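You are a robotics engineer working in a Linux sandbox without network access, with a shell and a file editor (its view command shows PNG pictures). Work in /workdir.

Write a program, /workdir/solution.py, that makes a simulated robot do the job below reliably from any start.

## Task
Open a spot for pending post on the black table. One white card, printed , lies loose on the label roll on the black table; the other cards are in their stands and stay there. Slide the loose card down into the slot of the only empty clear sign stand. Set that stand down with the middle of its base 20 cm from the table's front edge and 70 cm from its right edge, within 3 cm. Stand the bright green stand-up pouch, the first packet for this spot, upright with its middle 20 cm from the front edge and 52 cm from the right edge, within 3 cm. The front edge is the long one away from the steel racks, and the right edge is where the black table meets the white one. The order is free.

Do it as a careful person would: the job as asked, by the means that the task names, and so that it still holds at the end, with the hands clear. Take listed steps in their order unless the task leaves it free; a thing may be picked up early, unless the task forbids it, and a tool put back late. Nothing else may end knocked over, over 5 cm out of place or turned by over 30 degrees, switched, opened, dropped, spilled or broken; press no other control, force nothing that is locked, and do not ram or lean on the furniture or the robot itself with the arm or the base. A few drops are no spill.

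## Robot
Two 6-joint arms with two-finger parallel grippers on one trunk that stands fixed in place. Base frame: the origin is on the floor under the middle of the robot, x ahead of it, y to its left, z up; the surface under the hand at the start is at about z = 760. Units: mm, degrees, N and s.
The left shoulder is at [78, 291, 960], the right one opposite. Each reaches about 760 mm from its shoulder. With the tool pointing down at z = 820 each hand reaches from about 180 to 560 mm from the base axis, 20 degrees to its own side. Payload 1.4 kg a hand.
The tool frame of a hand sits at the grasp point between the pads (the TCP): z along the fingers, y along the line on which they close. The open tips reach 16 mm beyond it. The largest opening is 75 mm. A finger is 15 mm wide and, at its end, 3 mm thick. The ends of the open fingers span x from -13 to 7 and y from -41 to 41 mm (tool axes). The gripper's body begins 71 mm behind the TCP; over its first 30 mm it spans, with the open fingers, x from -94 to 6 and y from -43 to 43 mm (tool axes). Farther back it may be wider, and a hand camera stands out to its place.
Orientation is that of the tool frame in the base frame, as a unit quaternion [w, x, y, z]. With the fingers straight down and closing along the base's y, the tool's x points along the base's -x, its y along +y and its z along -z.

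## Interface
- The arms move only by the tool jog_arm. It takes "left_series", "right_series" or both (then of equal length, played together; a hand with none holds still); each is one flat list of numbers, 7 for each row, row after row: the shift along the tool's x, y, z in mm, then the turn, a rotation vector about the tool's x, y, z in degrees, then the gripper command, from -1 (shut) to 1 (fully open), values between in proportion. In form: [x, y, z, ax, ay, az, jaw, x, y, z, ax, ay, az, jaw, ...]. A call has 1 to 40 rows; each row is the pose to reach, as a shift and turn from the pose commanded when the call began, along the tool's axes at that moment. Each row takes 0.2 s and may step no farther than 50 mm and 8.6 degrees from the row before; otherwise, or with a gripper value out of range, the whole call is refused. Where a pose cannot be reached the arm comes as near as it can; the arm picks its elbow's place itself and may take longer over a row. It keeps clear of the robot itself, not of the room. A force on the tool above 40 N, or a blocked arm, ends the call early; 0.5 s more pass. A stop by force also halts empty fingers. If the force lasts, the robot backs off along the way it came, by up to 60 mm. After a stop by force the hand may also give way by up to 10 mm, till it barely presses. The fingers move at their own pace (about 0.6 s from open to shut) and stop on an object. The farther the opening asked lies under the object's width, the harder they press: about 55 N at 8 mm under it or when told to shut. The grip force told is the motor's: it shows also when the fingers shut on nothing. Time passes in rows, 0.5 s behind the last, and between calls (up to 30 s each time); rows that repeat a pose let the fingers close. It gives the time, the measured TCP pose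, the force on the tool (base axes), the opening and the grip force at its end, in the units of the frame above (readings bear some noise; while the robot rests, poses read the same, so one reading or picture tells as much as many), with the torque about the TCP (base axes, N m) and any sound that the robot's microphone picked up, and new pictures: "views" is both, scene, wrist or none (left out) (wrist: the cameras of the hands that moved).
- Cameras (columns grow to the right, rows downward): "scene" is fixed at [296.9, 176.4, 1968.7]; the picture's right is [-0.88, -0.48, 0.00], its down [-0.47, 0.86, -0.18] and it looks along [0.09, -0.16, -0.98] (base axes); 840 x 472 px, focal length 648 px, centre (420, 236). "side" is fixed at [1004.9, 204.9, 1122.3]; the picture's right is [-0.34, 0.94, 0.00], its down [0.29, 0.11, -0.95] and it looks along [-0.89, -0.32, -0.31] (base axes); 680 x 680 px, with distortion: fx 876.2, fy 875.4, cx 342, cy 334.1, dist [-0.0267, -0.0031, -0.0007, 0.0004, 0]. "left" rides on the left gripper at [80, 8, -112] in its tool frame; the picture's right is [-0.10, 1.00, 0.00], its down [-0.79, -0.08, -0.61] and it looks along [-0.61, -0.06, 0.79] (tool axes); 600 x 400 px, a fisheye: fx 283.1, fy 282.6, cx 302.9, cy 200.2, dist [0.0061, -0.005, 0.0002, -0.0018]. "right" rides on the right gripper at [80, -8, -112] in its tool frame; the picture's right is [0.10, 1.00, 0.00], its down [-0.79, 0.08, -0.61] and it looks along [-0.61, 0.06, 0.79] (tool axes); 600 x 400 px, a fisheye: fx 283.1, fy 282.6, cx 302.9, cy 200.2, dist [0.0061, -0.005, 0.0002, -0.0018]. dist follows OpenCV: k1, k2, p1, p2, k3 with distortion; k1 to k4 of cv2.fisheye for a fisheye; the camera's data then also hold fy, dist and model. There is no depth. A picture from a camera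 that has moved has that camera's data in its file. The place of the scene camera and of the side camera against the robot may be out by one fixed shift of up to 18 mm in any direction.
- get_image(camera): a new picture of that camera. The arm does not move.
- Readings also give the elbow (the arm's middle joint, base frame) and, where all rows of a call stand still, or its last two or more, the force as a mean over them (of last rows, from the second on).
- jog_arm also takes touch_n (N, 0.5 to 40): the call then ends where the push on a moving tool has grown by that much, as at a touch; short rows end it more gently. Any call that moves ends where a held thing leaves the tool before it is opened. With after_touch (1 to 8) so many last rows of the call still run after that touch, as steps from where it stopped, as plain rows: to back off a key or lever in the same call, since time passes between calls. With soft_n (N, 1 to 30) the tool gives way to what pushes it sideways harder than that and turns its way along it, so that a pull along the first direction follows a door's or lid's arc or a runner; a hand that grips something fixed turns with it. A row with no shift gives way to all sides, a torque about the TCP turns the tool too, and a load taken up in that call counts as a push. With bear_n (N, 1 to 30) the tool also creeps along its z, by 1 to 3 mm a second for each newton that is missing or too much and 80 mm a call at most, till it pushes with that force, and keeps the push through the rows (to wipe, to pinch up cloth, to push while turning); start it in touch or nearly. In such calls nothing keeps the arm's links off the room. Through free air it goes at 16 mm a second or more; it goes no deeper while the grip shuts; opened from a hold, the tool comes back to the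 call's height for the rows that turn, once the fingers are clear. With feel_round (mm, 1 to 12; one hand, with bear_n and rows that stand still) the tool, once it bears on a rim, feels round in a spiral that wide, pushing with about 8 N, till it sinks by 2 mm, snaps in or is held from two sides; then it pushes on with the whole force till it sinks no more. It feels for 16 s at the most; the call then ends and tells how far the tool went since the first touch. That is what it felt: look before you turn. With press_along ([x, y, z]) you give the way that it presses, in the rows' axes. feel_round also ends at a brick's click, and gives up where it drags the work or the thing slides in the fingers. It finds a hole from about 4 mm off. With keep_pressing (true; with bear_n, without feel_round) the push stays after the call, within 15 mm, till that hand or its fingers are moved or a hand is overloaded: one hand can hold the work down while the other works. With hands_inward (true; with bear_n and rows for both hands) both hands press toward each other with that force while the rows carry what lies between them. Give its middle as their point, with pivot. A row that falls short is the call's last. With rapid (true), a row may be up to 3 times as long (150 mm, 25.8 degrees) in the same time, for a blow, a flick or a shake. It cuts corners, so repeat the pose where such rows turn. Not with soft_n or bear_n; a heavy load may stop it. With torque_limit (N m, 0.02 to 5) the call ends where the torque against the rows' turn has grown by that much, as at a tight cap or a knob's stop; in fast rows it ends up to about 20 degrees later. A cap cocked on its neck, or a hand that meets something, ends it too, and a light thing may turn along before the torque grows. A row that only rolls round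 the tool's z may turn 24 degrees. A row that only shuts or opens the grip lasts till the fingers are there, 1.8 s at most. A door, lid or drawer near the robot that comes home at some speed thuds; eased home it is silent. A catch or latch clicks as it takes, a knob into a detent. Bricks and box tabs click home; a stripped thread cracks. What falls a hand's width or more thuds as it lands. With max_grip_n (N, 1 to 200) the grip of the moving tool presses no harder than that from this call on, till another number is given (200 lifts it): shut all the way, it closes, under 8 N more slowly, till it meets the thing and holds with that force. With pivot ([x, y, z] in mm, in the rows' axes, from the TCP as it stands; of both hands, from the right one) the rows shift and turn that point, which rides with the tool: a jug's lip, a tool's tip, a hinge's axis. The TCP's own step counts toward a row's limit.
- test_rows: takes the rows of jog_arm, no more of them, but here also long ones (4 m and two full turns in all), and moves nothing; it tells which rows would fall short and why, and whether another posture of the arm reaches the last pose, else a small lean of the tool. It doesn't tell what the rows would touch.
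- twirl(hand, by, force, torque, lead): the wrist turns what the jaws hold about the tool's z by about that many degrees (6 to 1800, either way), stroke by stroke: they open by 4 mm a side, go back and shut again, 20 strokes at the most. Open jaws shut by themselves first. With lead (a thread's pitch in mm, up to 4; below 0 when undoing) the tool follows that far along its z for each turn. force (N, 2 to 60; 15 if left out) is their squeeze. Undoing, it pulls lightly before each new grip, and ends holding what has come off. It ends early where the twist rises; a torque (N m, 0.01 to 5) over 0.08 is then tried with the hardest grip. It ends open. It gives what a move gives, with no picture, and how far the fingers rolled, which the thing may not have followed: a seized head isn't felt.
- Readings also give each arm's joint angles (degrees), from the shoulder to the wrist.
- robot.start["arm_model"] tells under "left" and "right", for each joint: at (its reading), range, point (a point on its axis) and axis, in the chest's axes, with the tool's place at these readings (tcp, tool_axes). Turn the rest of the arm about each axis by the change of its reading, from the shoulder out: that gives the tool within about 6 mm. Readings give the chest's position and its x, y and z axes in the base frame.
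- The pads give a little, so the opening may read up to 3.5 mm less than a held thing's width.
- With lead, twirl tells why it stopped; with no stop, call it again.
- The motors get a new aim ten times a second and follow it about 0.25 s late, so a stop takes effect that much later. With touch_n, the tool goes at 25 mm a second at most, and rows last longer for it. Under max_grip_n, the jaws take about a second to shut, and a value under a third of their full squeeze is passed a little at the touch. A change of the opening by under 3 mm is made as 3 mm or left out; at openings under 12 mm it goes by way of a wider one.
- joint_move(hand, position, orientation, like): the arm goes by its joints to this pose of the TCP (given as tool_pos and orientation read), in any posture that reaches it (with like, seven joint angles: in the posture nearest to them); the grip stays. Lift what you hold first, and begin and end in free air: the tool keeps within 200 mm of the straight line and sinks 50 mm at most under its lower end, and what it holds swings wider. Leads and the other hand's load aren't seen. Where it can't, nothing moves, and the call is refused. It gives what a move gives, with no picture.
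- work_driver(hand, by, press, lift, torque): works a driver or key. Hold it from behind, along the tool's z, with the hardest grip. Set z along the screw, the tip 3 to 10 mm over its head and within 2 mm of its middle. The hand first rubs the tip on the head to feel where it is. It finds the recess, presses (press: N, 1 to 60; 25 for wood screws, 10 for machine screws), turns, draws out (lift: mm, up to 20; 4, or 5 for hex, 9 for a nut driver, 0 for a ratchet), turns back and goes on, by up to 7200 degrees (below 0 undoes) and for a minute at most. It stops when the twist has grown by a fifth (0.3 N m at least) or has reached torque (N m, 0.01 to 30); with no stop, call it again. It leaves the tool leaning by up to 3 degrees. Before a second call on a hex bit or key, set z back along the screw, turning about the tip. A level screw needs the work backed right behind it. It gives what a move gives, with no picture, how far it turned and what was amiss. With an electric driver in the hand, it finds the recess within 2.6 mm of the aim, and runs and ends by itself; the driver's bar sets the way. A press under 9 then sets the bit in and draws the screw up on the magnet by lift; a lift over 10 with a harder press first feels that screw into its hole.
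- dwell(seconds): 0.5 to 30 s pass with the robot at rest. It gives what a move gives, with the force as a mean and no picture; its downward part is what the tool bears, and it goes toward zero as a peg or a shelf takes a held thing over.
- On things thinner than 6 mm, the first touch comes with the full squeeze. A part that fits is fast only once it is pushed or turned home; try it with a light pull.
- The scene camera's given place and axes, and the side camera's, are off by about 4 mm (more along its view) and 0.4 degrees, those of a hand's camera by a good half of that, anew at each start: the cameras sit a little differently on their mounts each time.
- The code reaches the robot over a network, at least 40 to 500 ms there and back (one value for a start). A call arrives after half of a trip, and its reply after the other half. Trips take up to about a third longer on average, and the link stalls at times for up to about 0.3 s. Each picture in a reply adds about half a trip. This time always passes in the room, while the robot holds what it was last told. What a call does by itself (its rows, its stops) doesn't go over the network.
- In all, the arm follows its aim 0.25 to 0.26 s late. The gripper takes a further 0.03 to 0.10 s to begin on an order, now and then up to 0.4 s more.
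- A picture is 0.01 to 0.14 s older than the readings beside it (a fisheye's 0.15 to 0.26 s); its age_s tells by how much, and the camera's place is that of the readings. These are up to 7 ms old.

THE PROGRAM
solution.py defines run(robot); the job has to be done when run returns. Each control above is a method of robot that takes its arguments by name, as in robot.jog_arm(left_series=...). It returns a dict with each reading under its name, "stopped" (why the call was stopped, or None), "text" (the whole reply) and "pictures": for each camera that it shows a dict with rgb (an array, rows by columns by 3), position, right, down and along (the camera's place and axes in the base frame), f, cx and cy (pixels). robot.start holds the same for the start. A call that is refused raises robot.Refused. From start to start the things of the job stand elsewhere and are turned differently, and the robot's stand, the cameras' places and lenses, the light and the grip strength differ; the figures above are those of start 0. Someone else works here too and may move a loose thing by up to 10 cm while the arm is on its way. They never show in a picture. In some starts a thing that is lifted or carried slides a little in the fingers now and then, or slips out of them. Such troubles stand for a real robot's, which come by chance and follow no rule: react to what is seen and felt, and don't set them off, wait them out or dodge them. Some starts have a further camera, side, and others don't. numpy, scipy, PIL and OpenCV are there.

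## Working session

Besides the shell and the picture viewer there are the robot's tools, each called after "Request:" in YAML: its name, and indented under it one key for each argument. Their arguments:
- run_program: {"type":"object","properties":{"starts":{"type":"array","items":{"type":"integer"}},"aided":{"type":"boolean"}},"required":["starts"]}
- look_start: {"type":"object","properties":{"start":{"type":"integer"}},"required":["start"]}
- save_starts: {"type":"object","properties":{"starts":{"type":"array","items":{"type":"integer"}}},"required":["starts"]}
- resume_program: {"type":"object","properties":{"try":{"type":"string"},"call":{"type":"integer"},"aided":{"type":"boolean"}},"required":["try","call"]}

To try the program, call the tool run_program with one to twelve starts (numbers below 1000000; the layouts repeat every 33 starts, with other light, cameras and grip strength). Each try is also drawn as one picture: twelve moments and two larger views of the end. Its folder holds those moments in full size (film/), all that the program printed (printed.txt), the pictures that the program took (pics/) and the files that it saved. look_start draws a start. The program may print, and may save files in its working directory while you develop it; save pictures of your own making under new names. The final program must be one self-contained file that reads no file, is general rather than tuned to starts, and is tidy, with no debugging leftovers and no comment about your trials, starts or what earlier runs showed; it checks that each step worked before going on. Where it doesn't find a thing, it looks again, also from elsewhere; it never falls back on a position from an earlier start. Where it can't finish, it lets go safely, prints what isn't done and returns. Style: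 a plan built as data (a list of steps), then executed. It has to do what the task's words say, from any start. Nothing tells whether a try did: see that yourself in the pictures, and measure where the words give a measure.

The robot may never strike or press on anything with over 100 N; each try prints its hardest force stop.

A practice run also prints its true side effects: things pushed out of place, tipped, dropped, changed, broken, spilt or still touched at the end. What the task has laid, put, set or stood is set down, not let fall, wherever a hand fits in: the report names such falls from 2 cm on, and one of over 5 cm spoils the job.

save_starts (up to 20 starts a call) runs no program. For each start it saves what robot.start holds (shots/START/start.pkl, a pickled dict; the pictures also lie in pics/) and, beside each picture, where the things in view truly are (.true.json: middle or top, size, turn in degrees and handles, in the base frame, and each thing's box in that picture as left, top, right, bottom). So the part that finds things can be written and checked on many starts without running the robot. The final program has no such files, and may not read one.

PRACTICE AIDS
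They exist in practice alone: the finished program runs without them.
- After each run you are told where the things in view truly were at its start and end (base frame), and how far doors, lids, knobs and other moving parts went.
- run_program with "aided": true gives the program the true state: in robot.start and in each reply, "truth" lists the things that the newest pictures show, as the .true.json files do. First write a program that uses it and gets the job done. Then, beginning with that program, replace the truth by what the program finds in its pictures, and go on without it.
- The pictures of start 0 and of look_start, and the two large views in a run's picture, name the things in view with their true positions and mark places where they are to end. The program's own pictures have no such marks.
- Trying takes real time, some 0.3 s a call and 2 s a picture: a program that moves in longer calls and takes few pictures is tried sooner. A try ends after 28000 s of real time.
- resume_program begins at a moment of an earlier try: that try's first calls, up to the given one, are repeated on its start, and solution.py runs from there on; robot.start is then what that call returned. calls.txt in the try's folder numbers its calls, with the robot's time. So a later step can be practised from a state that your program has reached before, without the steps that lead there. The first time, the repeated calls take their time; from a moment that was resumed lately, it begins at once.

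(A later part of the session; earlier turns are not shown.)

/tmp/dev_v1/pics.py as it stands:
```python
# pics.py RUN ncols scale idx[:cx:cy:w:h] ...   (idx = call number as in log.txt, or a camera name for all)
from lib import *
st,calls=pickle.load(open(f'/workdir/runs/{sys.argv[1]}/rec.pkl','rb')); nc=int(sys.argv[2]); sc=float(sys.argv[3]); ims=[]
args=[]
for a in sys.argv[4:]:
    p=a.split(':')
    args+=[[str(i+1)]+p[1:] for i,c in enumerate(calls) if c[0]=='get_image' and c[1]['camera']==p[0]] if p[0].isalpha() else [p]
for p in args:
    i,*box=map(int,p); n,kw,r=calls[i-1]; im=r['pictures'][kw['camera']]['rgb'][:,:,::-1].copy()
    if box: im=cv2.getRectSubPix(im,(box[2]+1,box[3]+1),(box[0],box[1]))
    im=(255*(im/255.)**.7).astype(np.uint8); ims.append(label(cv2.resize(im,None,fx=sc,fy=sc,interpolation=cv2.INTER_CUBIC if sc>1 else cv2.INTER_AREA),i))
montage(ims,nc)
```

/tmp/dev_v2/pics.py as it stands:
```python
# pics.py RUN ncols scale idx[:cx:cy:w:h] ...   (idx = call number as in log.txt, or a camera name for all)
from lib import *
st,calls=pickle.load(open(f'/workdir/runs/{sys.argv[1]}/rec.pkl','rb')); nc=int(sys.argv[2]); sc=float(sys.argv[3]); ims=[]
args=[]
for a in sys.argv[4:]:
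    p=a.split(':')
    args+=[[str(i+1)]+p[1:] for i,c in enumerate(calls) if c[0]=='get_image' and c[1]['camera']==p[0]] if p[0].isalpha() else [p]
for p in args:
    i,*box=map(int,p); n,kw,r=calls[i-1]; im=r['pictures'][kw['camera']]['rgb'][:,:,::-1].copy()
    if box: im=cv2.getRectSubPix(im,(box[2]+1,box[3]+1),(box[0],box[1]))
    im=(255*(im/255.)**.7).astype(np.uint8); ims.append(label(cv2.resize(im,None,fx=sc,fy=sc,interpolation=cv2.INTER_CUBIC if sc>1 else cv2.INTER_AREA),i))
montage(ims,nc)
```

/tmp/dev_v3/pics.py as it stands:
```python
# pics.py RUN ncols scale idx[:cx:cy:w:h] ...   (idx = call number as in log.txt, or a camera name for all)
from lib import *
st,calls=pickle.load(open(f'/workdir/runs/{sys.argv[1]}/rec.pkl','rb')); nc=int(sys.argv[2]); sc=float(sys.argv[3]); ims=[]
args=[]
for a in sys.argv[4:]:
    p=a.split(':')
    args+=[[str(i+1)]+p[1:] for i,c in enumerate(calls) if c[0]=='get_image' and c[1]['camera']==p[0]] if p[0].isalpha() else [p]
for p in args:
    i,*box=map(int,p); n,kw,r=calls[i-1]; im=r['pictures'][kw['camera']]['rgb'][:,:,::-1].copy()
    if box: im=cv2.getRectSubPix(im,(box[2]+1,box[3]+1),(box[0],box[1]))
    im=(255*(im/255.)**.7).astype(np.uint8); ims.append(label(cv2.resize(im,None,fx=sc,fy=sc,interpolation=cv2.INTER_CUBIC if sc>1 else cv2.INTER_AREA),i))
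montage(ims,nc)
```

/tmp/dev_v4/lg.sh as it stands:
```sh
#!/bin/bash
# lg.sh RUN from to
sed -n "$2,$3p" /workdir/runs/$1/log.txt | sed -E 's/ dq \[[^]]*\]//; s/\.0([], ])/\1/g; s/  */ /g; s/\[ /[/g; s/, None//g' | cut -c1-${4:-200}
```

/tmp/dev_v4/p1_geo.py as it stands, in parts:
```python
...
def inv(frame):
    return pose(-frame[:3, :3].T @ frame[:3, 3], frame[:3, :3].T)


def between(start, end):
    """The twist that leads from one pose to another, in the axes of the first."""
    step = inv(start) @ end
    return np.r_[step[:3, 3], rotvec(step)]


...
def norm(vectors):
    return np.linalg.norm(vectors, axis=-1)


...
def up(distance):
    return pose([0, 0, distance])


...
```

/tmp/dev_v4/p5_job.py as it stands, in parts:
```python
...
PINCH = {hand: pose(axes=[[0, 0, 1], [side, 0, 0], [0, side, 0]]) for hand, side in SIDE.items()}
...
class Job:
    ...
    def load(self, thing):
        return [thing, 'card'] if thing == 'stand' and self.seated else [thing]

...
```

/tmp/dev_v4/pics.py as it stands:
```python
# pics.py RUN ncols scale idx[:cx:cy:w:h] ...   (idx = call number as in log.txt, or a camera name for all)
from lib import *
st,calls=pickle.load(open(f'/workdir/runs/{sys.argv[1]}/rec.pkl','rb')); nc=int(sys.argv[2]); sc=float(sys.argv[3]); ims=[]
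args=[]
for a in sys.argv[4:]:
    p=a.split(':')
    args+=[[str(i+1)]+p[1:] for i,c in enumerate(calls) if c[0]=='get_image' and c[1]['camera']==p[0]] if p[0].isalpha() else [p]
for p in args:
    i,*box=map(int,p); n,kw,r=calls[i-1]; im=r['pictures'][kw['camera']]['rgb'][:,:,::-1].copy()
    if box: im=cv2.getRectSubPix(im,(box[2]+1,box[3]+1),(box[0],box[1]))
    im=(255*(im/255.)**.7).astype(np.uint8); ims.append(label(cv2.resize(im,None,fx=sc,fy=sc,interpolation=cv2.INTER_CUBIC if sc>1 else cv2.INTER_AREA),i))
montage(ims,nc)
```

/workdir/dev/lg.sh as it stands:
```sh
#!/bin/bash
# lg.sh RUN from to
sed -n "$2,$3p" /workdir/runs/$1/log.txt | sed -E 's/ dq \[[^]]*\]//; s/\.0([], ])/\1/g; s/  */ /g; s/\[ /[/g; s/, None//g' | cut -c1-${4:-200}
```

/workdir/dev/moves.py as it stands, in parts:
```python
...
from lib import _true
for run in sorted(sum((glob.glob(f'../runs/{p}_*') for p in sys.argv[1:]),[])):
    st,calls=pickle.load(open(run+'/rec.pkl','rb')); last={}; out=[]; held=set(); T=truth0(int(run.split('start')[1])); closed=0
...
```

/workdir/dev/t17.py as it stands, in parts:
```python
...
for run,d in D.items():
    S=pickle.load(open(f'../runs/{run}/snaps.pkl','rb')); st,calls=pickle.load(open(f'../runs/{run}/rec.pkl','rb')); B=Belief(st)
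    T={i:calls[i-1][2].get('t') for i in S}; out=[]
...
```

View /tmp/m.png

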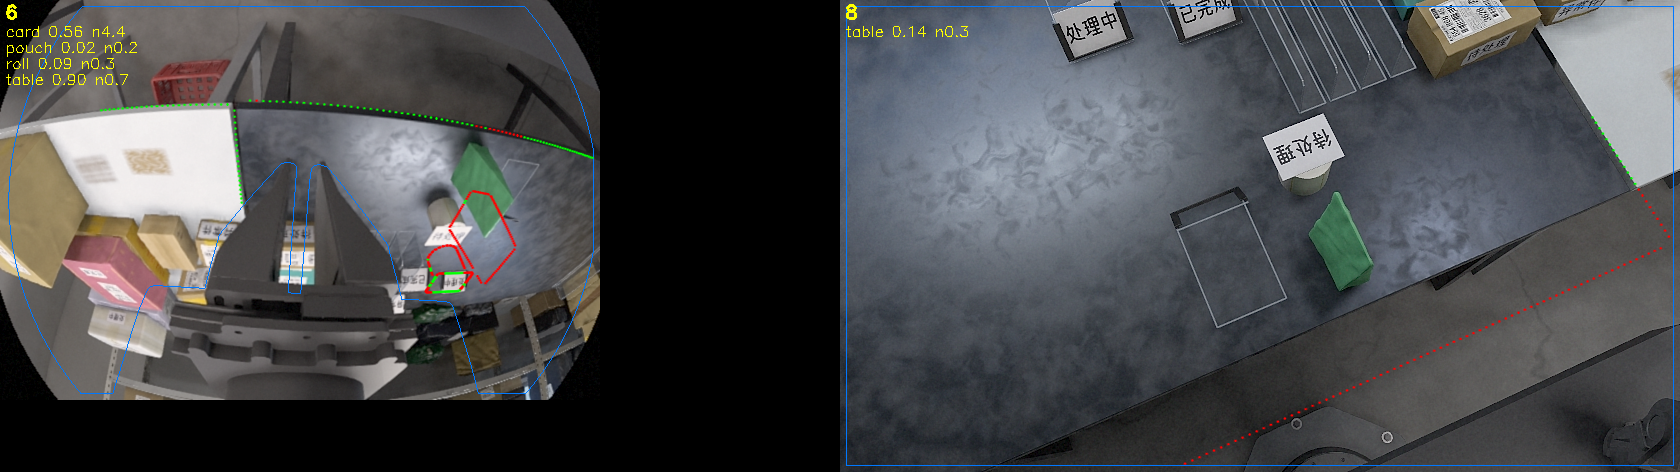

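```bash
cd /workdir/dev && n=$(grep -n 'STEP stand the pouch' ../runs/014_start707/log.txt | head -1 | cut -d: -f1); ./lg.sh 014_start707 $((n+62)) $((n+105)) 330 | grep -v -E 'roll|card|table|see [a-z]+ stand' | head -14; rm -f /tmp/m.png; python3 pics.py 014_start707 3 0.8 36 39 57 58 54; ./lg.sh 014_start31 1 999 130 | grep -E 'pouch|grip r| r t' | sed -n 14,36p
```

```text
 r t 98.80 n 5 at [457.2 -61.2 870.2] err [-5.8 -4.5 -8.3] F [5.5, 3.5, -1.3] gap 6.70 10.90 
 grip r t 100.60 [454.6 -62. 868.2] 58.40 0.00 
 r t 103.20 n 9 at [415.8 -58.1 951.4] err [3.6 2.1 1.1] F [0.1, 0, -2.9] gap 58.40 0.10 
[62] right
see right pouch 0.90 n2 [482.2 -67.5 760. ] 1.11 ([462, -70, 828])
 r t 108.20 n 19 at [229.5 -432.9 1049.9] err [4.6 7. 20.1] F [5.6, -2, 4.2] gap 16.80 0.00 
[64] scene
see scene pouch 0.94 n3.7 [465.7 -66.4 760. ] 1.34 ([462, -70, 828])
miss pouch [-21.33 -0.41]
 r t 113.50 n 19 at [445.4 -63.9 946.9] err [-0.8 3. 0.2] F [-4.4, -3.5, -0.3] gap 57.50 0.00 
[66] right
see right pouch 1.00 n1.1 [466.4 -66.4 760. ] 1.08 ([462, -70, 828])
 r t 115.20 n 2 at [452.7 -71.6 926.3] err [2.3 -4.9 -0.8] F [2.5, 2.1, 1.6] gap 57.50 0.00 
[68] right
 r t 47.10 n 7 at [385.3 -187.8 850.5] err [-0.5 1.5 0.2] F [0.3, 0.6, 2.3] gap 58.40 0.10 
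 grip r t 51.00 [384.1 -188. 847.2] 12.90 8.30 
 grip r t 51.90 [384.3 -188.5 847.2] 12.70 8.30 
 r t 53.30 n 4 at [379.7 -189.4 866.4] err [-4.6 -0.8 -6.8] F [-0.4, 0.9, -7] gap 12.70 7.90 
see right pouch 0.91 n1.1 [383.9 -190. 778.9] 1.87 ([387, -195, 844])
see scene pouch 0.79 n0.8 [383.3 -190.3 778.3] 2.46 ([386, -195, 844])
 r t 58.70 n 17 at [474.2 -70.3 874.9] err [-5.1 -1.9 1.4] F [-8.2, -4.7, -1.7] gap 9.00 8.20 
see right pouch 0.69 n2.8 [478.6 -78.4 787. ] 1.63 ([479, -81, 832])
see left pouch 0.94 n3.2 [458. -84.7 769.1] -6.37 ([479, -81, 832])
 r t 62.10 n 4 at [470.6 -68.6 861.3] err [-7.8 0.1 -0.8] F [4.3, 2.6, 0.8] gap 9.00 8.00 
 grip r t 63.40 [476.7 -67.5 861.8] 58.20 0.00 
 r t 65.90 n 9 at [446.5 -82.9 943.5] err [0.6 1.2 1.1] F [-2.5, -2, -2.8] gap 58.20 0.00 
see right pouch 0.97 n3.5 [482.3 -79.5 760. ] 3.11 ([464, -93, 828])
 r t 70.50 n 18 at [223.3 -440.6 1027.8] err [-1.4 -0.6 -2. ] F [-0.1, 0.9, -0.2] gap 16.30 0.00 
see scene pouch 0.93 n3.7 [468.1 -84. 760. ] 2.72 ([464, -93, 828])
miss pouch [-21.33 -19.6 ]
 r t 75.60 n 18 at [428.7 -82.7 941.2] err [-1. 3.2 -3.3] F [-7, -4.6, -2.1] gap 58.20 0.10 
see right pouch 0.99 n1.2 [468.5 -84. 760. ] 2.70 ([464, -93, 828])
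 r t 77.00 n 2 at [435.1 -85.8 923.1] err [-1.7 -0.3 -2.5] F [-2.1, -0.8, -0.1] gap 58.20 0.10 
see right pouch 0.95 n0.8 [468.7 -83.8 760. ] 2.75 ([464, -93, 828])
 r t 79.40 n 7 at [463.6 -85.9 854.3] err [-0.1 -1.8 1.9] F [-1.1, -0.5, 0.7] gap 58.20 0.00 
 grip r t 83.60 [464.1 -84.7 853.2] 14.00 6.90 
 grip r t 84.50 [464.3 -84.8 853.1] 12.90 8.70 
```

View /tmp/m.png

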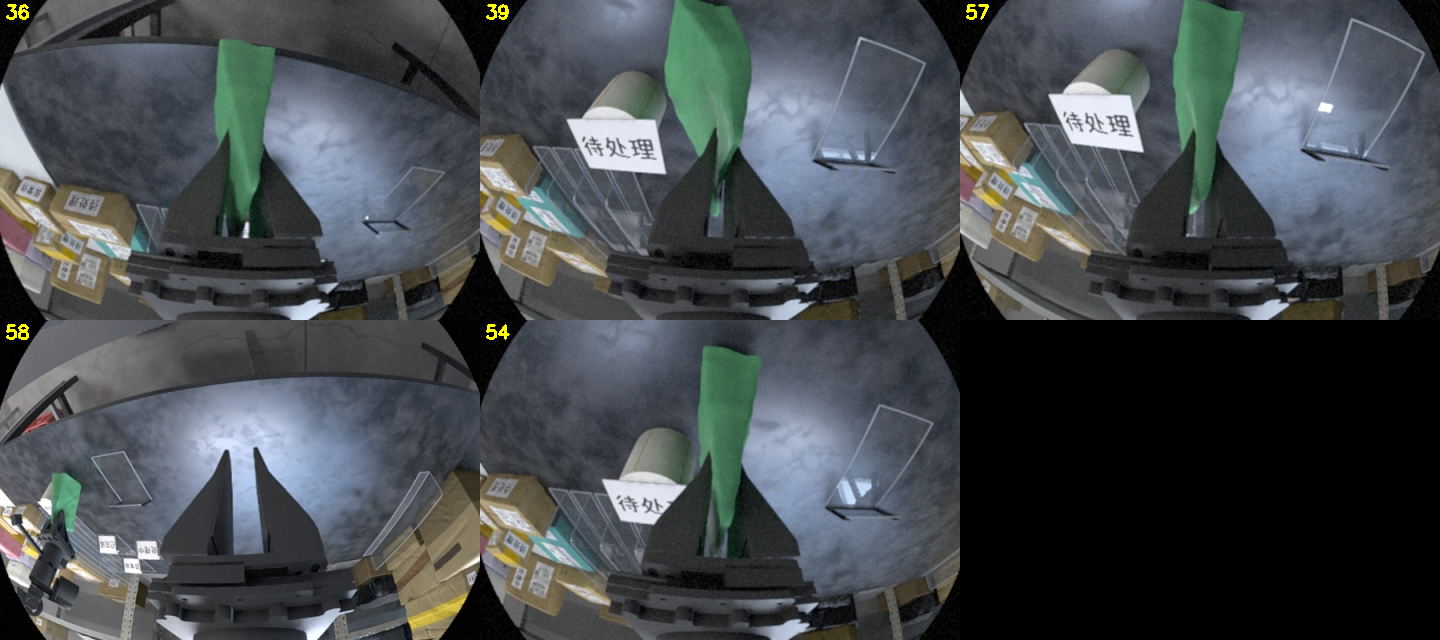

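```bash
cd /workdir/dev && cat > slides.py <<'E'
from lib import *
import re
for run in sorted(sum((glob.glob(f'../runs/{p}_*') for p in sys.argv[1:]),[])):
    S=pickle.load(open(run+'/snaps.pkl','rb')); out=[]; keys=sorted(S)
    for th in ('stand','pouch','card'):
        for held,g in itertools.groupby(keys,lambda i:S[i][0][1].get(th)):
            if held:
                g=list(g); V=[S[i][0][0][th] for i in g]
                if th=='pouch': out.append('P '+'>'.join(f'{S[i][2][held]:.0f}' for i in (g[0],g[-1])))
                elif th=='stand': d=between(V[0],V[-1]); out.append(f'S {norm(d[:3]):.0f}/{norm(d[3:]):.0f}')
                else: out.append('C '+'>'.join(str(between(v,up(16)@inv(PINCH["left"]))[[0,1,5]].round().astype(int).tolist()).replace(' ','') for v in (V[0],V[min(3,len(V)-1)],V[-1])))
    print(run[8:].replace('start',''),*out)
E
python3 slides.py 012 013 014 | paste - -
```

```text
012_10 S 2/0 P 11>11 P 11>11 P 12>12 P 11>11 P 8>8 P 10>10 C [-23,42,-10]>[-23,42,-10]>[-23,42,-10]	012_11 S 2/1 P 14>12 C [-23,42,-10]>[-22,44,-10]>[-23,43,-10]
012_12 S 2/0 P 12>12 C [-23,50,10]>[-24,52,11]>[-24,52,10]	012_13 S 2/1 P 12>12 C [-23,50,10]>[-24,54,10]>[-23,53,10]
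012_14 S 1/1 P 13>11 C [-23,42,-10]>[-25,42,-11]>[-24,46,-10]	012_15 S 1/1 P 12>12 P 10>10 C [-23,42,-10]>[-23,42,-10]>[-21,42,-10]
012_16 S 1/1 P 13>13 C [-23,42,-10]>[-22,46,-10]>[-21,45,-10]	012_17 S 1/0 C [-23,42,-10]>[-24,45,-11]>[-23,45,-10]
012_18 S 6/1 P 12>12 C [-23,41,-10]>[-21,46,-10]>[-21,46,-10]	012_19 S 1/1 P 12>12 C [-23,34,-10]>[-22,44,-12]>[-22,43,-12]
012_20 S 1/0 P 12>12 C [-23,41,-10]>[-22,45,-10]>[-21,44,-10]	012_21 C [-23,50,10]>[-20,39,10]>[-23,52,11]
013_10 S 1/1 P 10>10 C [-23,42,-10]>[-23,44,-10]>[-22,43,-10]	013_17 S 1/1 P 18>8 P 11>11 C [-23,42,-10]>[-21,45,-11]>[-19,44,-10]
013_21 S 1/1 P 14>8 C [-23,50,10]>[-26,53,10]>[-25,54,10]	013_22 S 0/1 P 11>11 C [-23,40,-10]>[-24,46,-9]>[-22,45,-10]
013_23 S 1/1 P 10>10 C [-23,44,0]>[-21,48,0]>[-22,46,0]	013_24 S 1/0 P 10>10 C [-23,41,-10]>[-22,45,-10]>[-22,45,-10]
013_25 S 0/1 P 11>11 C [-23,42,-10]>[-22,43,-10]>[-22,42,-10]	013_26 S 2/1 P 12>12 C [-23,43,0]>[-25,46,1]>[-25,45,1]
013_27 S 2/1 P 11>11 C [-23,44,0]>[-23,47,0]>[-22,46,0]	013_28 S 1/0 P 12>12 C [-23,42,-10]>[-22,42,-11]>[-21,42,-10]
013_29 S 2/1 P 10>10 C [-23,42,-10]>[-19,42,-11]>[-19,42,-11]	013_30 S 2/1 P 12>12 C [-23,41,-10]>[-22,44,-10]>[-22,43,-10]
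014_101 S 2/0 P 4>4 C [-23,42,-10]>[-21,44,-10]>[-20,43,-10]	014_202 S 2/0 P 12>12 C [-23,41,-10]>[-22,40,-10]>[-21,43,-9]
014_303 S 2/1 P 11>11 C [-23,42,-10]>[-21,45,-10]>[-21,44,-10]	014_31 S 9/1 P 13>9 P 13>13 C [-23,42,-10]>[-21,42,-11]>[-21,42,-10]
014_32 S 1/1 P 6>6 C [-23,40,-10]>[-25,45,-10]>[-24,45,-10]	014_33 S 1/0 P 12>12 C [-23,42,-10]>[-21,46,-11]>[-21,44,-10]
014_37 S 1/0 P 11>11 C [-23,41,-10]>[-21,42,-11]>[-20,43,-10]	014_40 S 1/1 P 12>12 C [-23,42,-10]>[-21,44,-10]>[-21,44,-10]
014_404 S 1/1 P 10>10 C [-23,41,-10]>[-20,44,-10]>[-21,44,-10]	014_505 S 1/0 P 9>9 P 12>12
014_606 S 1/0 P 7>7 C [-23,50,10]>[-23,52,10]>[-23,51,10]	014_707 S 1/0 P 13>6 P 10>7 P 14>14 C [-23,42,-10]>[-21,42,-12]>[-21,43,-10]
```

```bash
cd /workdir; ls dev; wc -l dev/p*.py; cat dev/build.sh; cat dev/p1_geo.py
```

```text
base.py
build.sh
debug.py
e1.py
e2.py
ed.py
ev.py
ksim.py
lagdata.py
lg.sh
lib.py
mkev.py
mot0.py
moves.py
p1_geo.py
p2_vis.py
p3_belief.py
p4_arm.py
p5_job.py
pics.py
show.py
slides.py
sum.sh
t1.py
t10.py
t11.py
t12.py
t13.py
t14.py
t15.py
t16.py
t17.py
t18.py
t2.py
t3.py
t4.py
t5.py
t6.py
t7.py
t8.py
t9.py
tail.py
vis0.py
x1.py
zoom.py
  123 dev/p1_geo.py
  445 dev/p2_vis.py
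  238 dev/p3_belief.py
  185 dev/p4_arm.py
  501 dev/p5_job.py
   12 dev/pics.py
 1504 total
#!/bin/bash
cd /workdir/dev
if [ "$1" = final ]; then cat p1_geo.py p2_vis.py p3_belief.py p4_arm.py p5_job.py | grep -v '#D$' > ../solution.py
else cat p1_geo.py debug.py p2_vis.py p3_belief.py p4_arm.py p5_job.py tail.py > ../solution.py; [ "$1" = noside ] && sed -i 's/^SIDE_PICTURES = True/SIDE_PICTURES = False/' ../solution.py; fi
python3 -m py_compile ../solution.py
"""Open a spot for pending post: place the sign stand and the pouch, and slide the card into the stand.

Lengths are in mm and angles in degrees; poses are 4 x 4 matrices. One Kalman filter holds the poses of
the things together with the errors of the arms and cameras, and is fed by fitting outlines to pictures.
"""
import copy
import itertools
from collections import namedtuple

import cv2
import numpy as np
from scipy.optimize import least_squares
from scipy.spatial.transform import Rotation


class Failed(Exception):
    """A step did not work out."""


# ---------------------------------------------------------------- geometry

def rot(vector):
    return cv2.Rodrigues(np.radians(np.asarray(vector, float)))[0]


def rotvec(matrix):
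    return np.degrees(Rotation.from_matrix(matrix[:3, :3]).as_rotvec())


def pose(place=(0, 0, 0), axes=None):
    frame = np.eye(4)
    frame[:3, 3] = place
    if axes is not None:
        frame[:3, :3] = axes
    return frame


def twist(values):
    """The pose made of a shift (first three values) and a rotation vector (last three)."""
    return pose(values[:3], rot(values[3:]))


def turn(x=0, y=0, z=0):
    return pose(axes=rot([x, y, z]))


def inv(frame):
    return pose(-frame[:3, :3].T @ frame[:3, 3], frame[:3, :3].T)


def between(start, end):
    """The twist that leads from one pose to another, in the axes of the first."""
    step = inv(start) @ end
    return np.r_[step[:3, 3], rotvec(step)]


def apply(frame, points):
    return np.asarray(points, float) @ frame[:3, :3].T + frame[:3, 3]


def norm(vectors):
    return np.linalg.norm(vectors, axis=-1)


def unit(vectors):
    vectors = np.asarray(vectors, float)
    return vectors / (norm(vectors)[..., None] + 1e-12)


def orthonormal(columns):
    return Rotation.from_matrix(np.column_stack(columns)).as_matrix()


def heading(frame):
    return float(np.degrees(np.arctan2(frame[1, 0], frame[0, 0])))


def tilt(frame):
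    return float(np.degrees(np.arccos(np.clip(frame[2, 2], -1, 1))))


def corners(xs, ys, zs):
    return np.array(list(itertools.product(xs, ys, zs)), float)


def up(distance):
    return pose([0, 0, distance])


def back(distance):
    return pose([0, 0, -distance])


def on_table(x, y, yaw, height=0.0):
    return pose([x, y, TABLE_Z + height], rot([0, 0, yaw]))


# ---------------------------------------------------------------- the job and the sizes of its things

TABLE_Z, TABLE_THICKNESS, TABLE_GAP = 760.0, 18.0, 10.0
GOALS = {'stand': (200.0, 700.0), 'pouch': (200.0, 520.0)}  # from the front and the right edge
REACH = 720.0

# Card: origin in its middle, x from its top edge to its bottom edge, z out of the printed face.
CARD_HEIGHT, CARD_WIDTH, CARD_THICKNESS = 68.0, 90.0, 1.0
ROLL_RADIUS, ROLL_HEIGHT = 36.0, 67.0

# Pouch: origin in the middle of its foot, x along its seam.
POUCH_LENGTH, POUCH_WIDTH, POUCH_HEIGHT = 100.0, 53.0, 140.0

# Stand: origin under the middle of its base, x toward the foot of the leaning panel.
# MOUTH lies on the panel's face at its top edge, x down the slot, z out of the face.
STAND_LENGTH, STAND_WIDTH, STAND_HEIGHT = 176.0, 104.0, 52.0
MOUTH = pose([44.3, 0, 50.9]) @ turn(y=52) @ pose([0, 0, 1.5])
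SLOT_DEPTH, SLOT_HALF_WIDTH, SLOT_GAP, LIP_HALF_SPAN = 57.8, 46.5, 2.4, 41.7

# The hand cameras in the tool frame: place, then the picture's right, down and view direction.
MOUNTS = {
    hand: pose([80, 8 * side, -112], orthonormal([[-0.099 * side, 0.995, 0], [-0.790, -0.079 * side, -0.608],
                                                  [-0.605, -0.060 * side, 0.794]]))
    for hand, side in (('left', 1), ('right', -1))}
```

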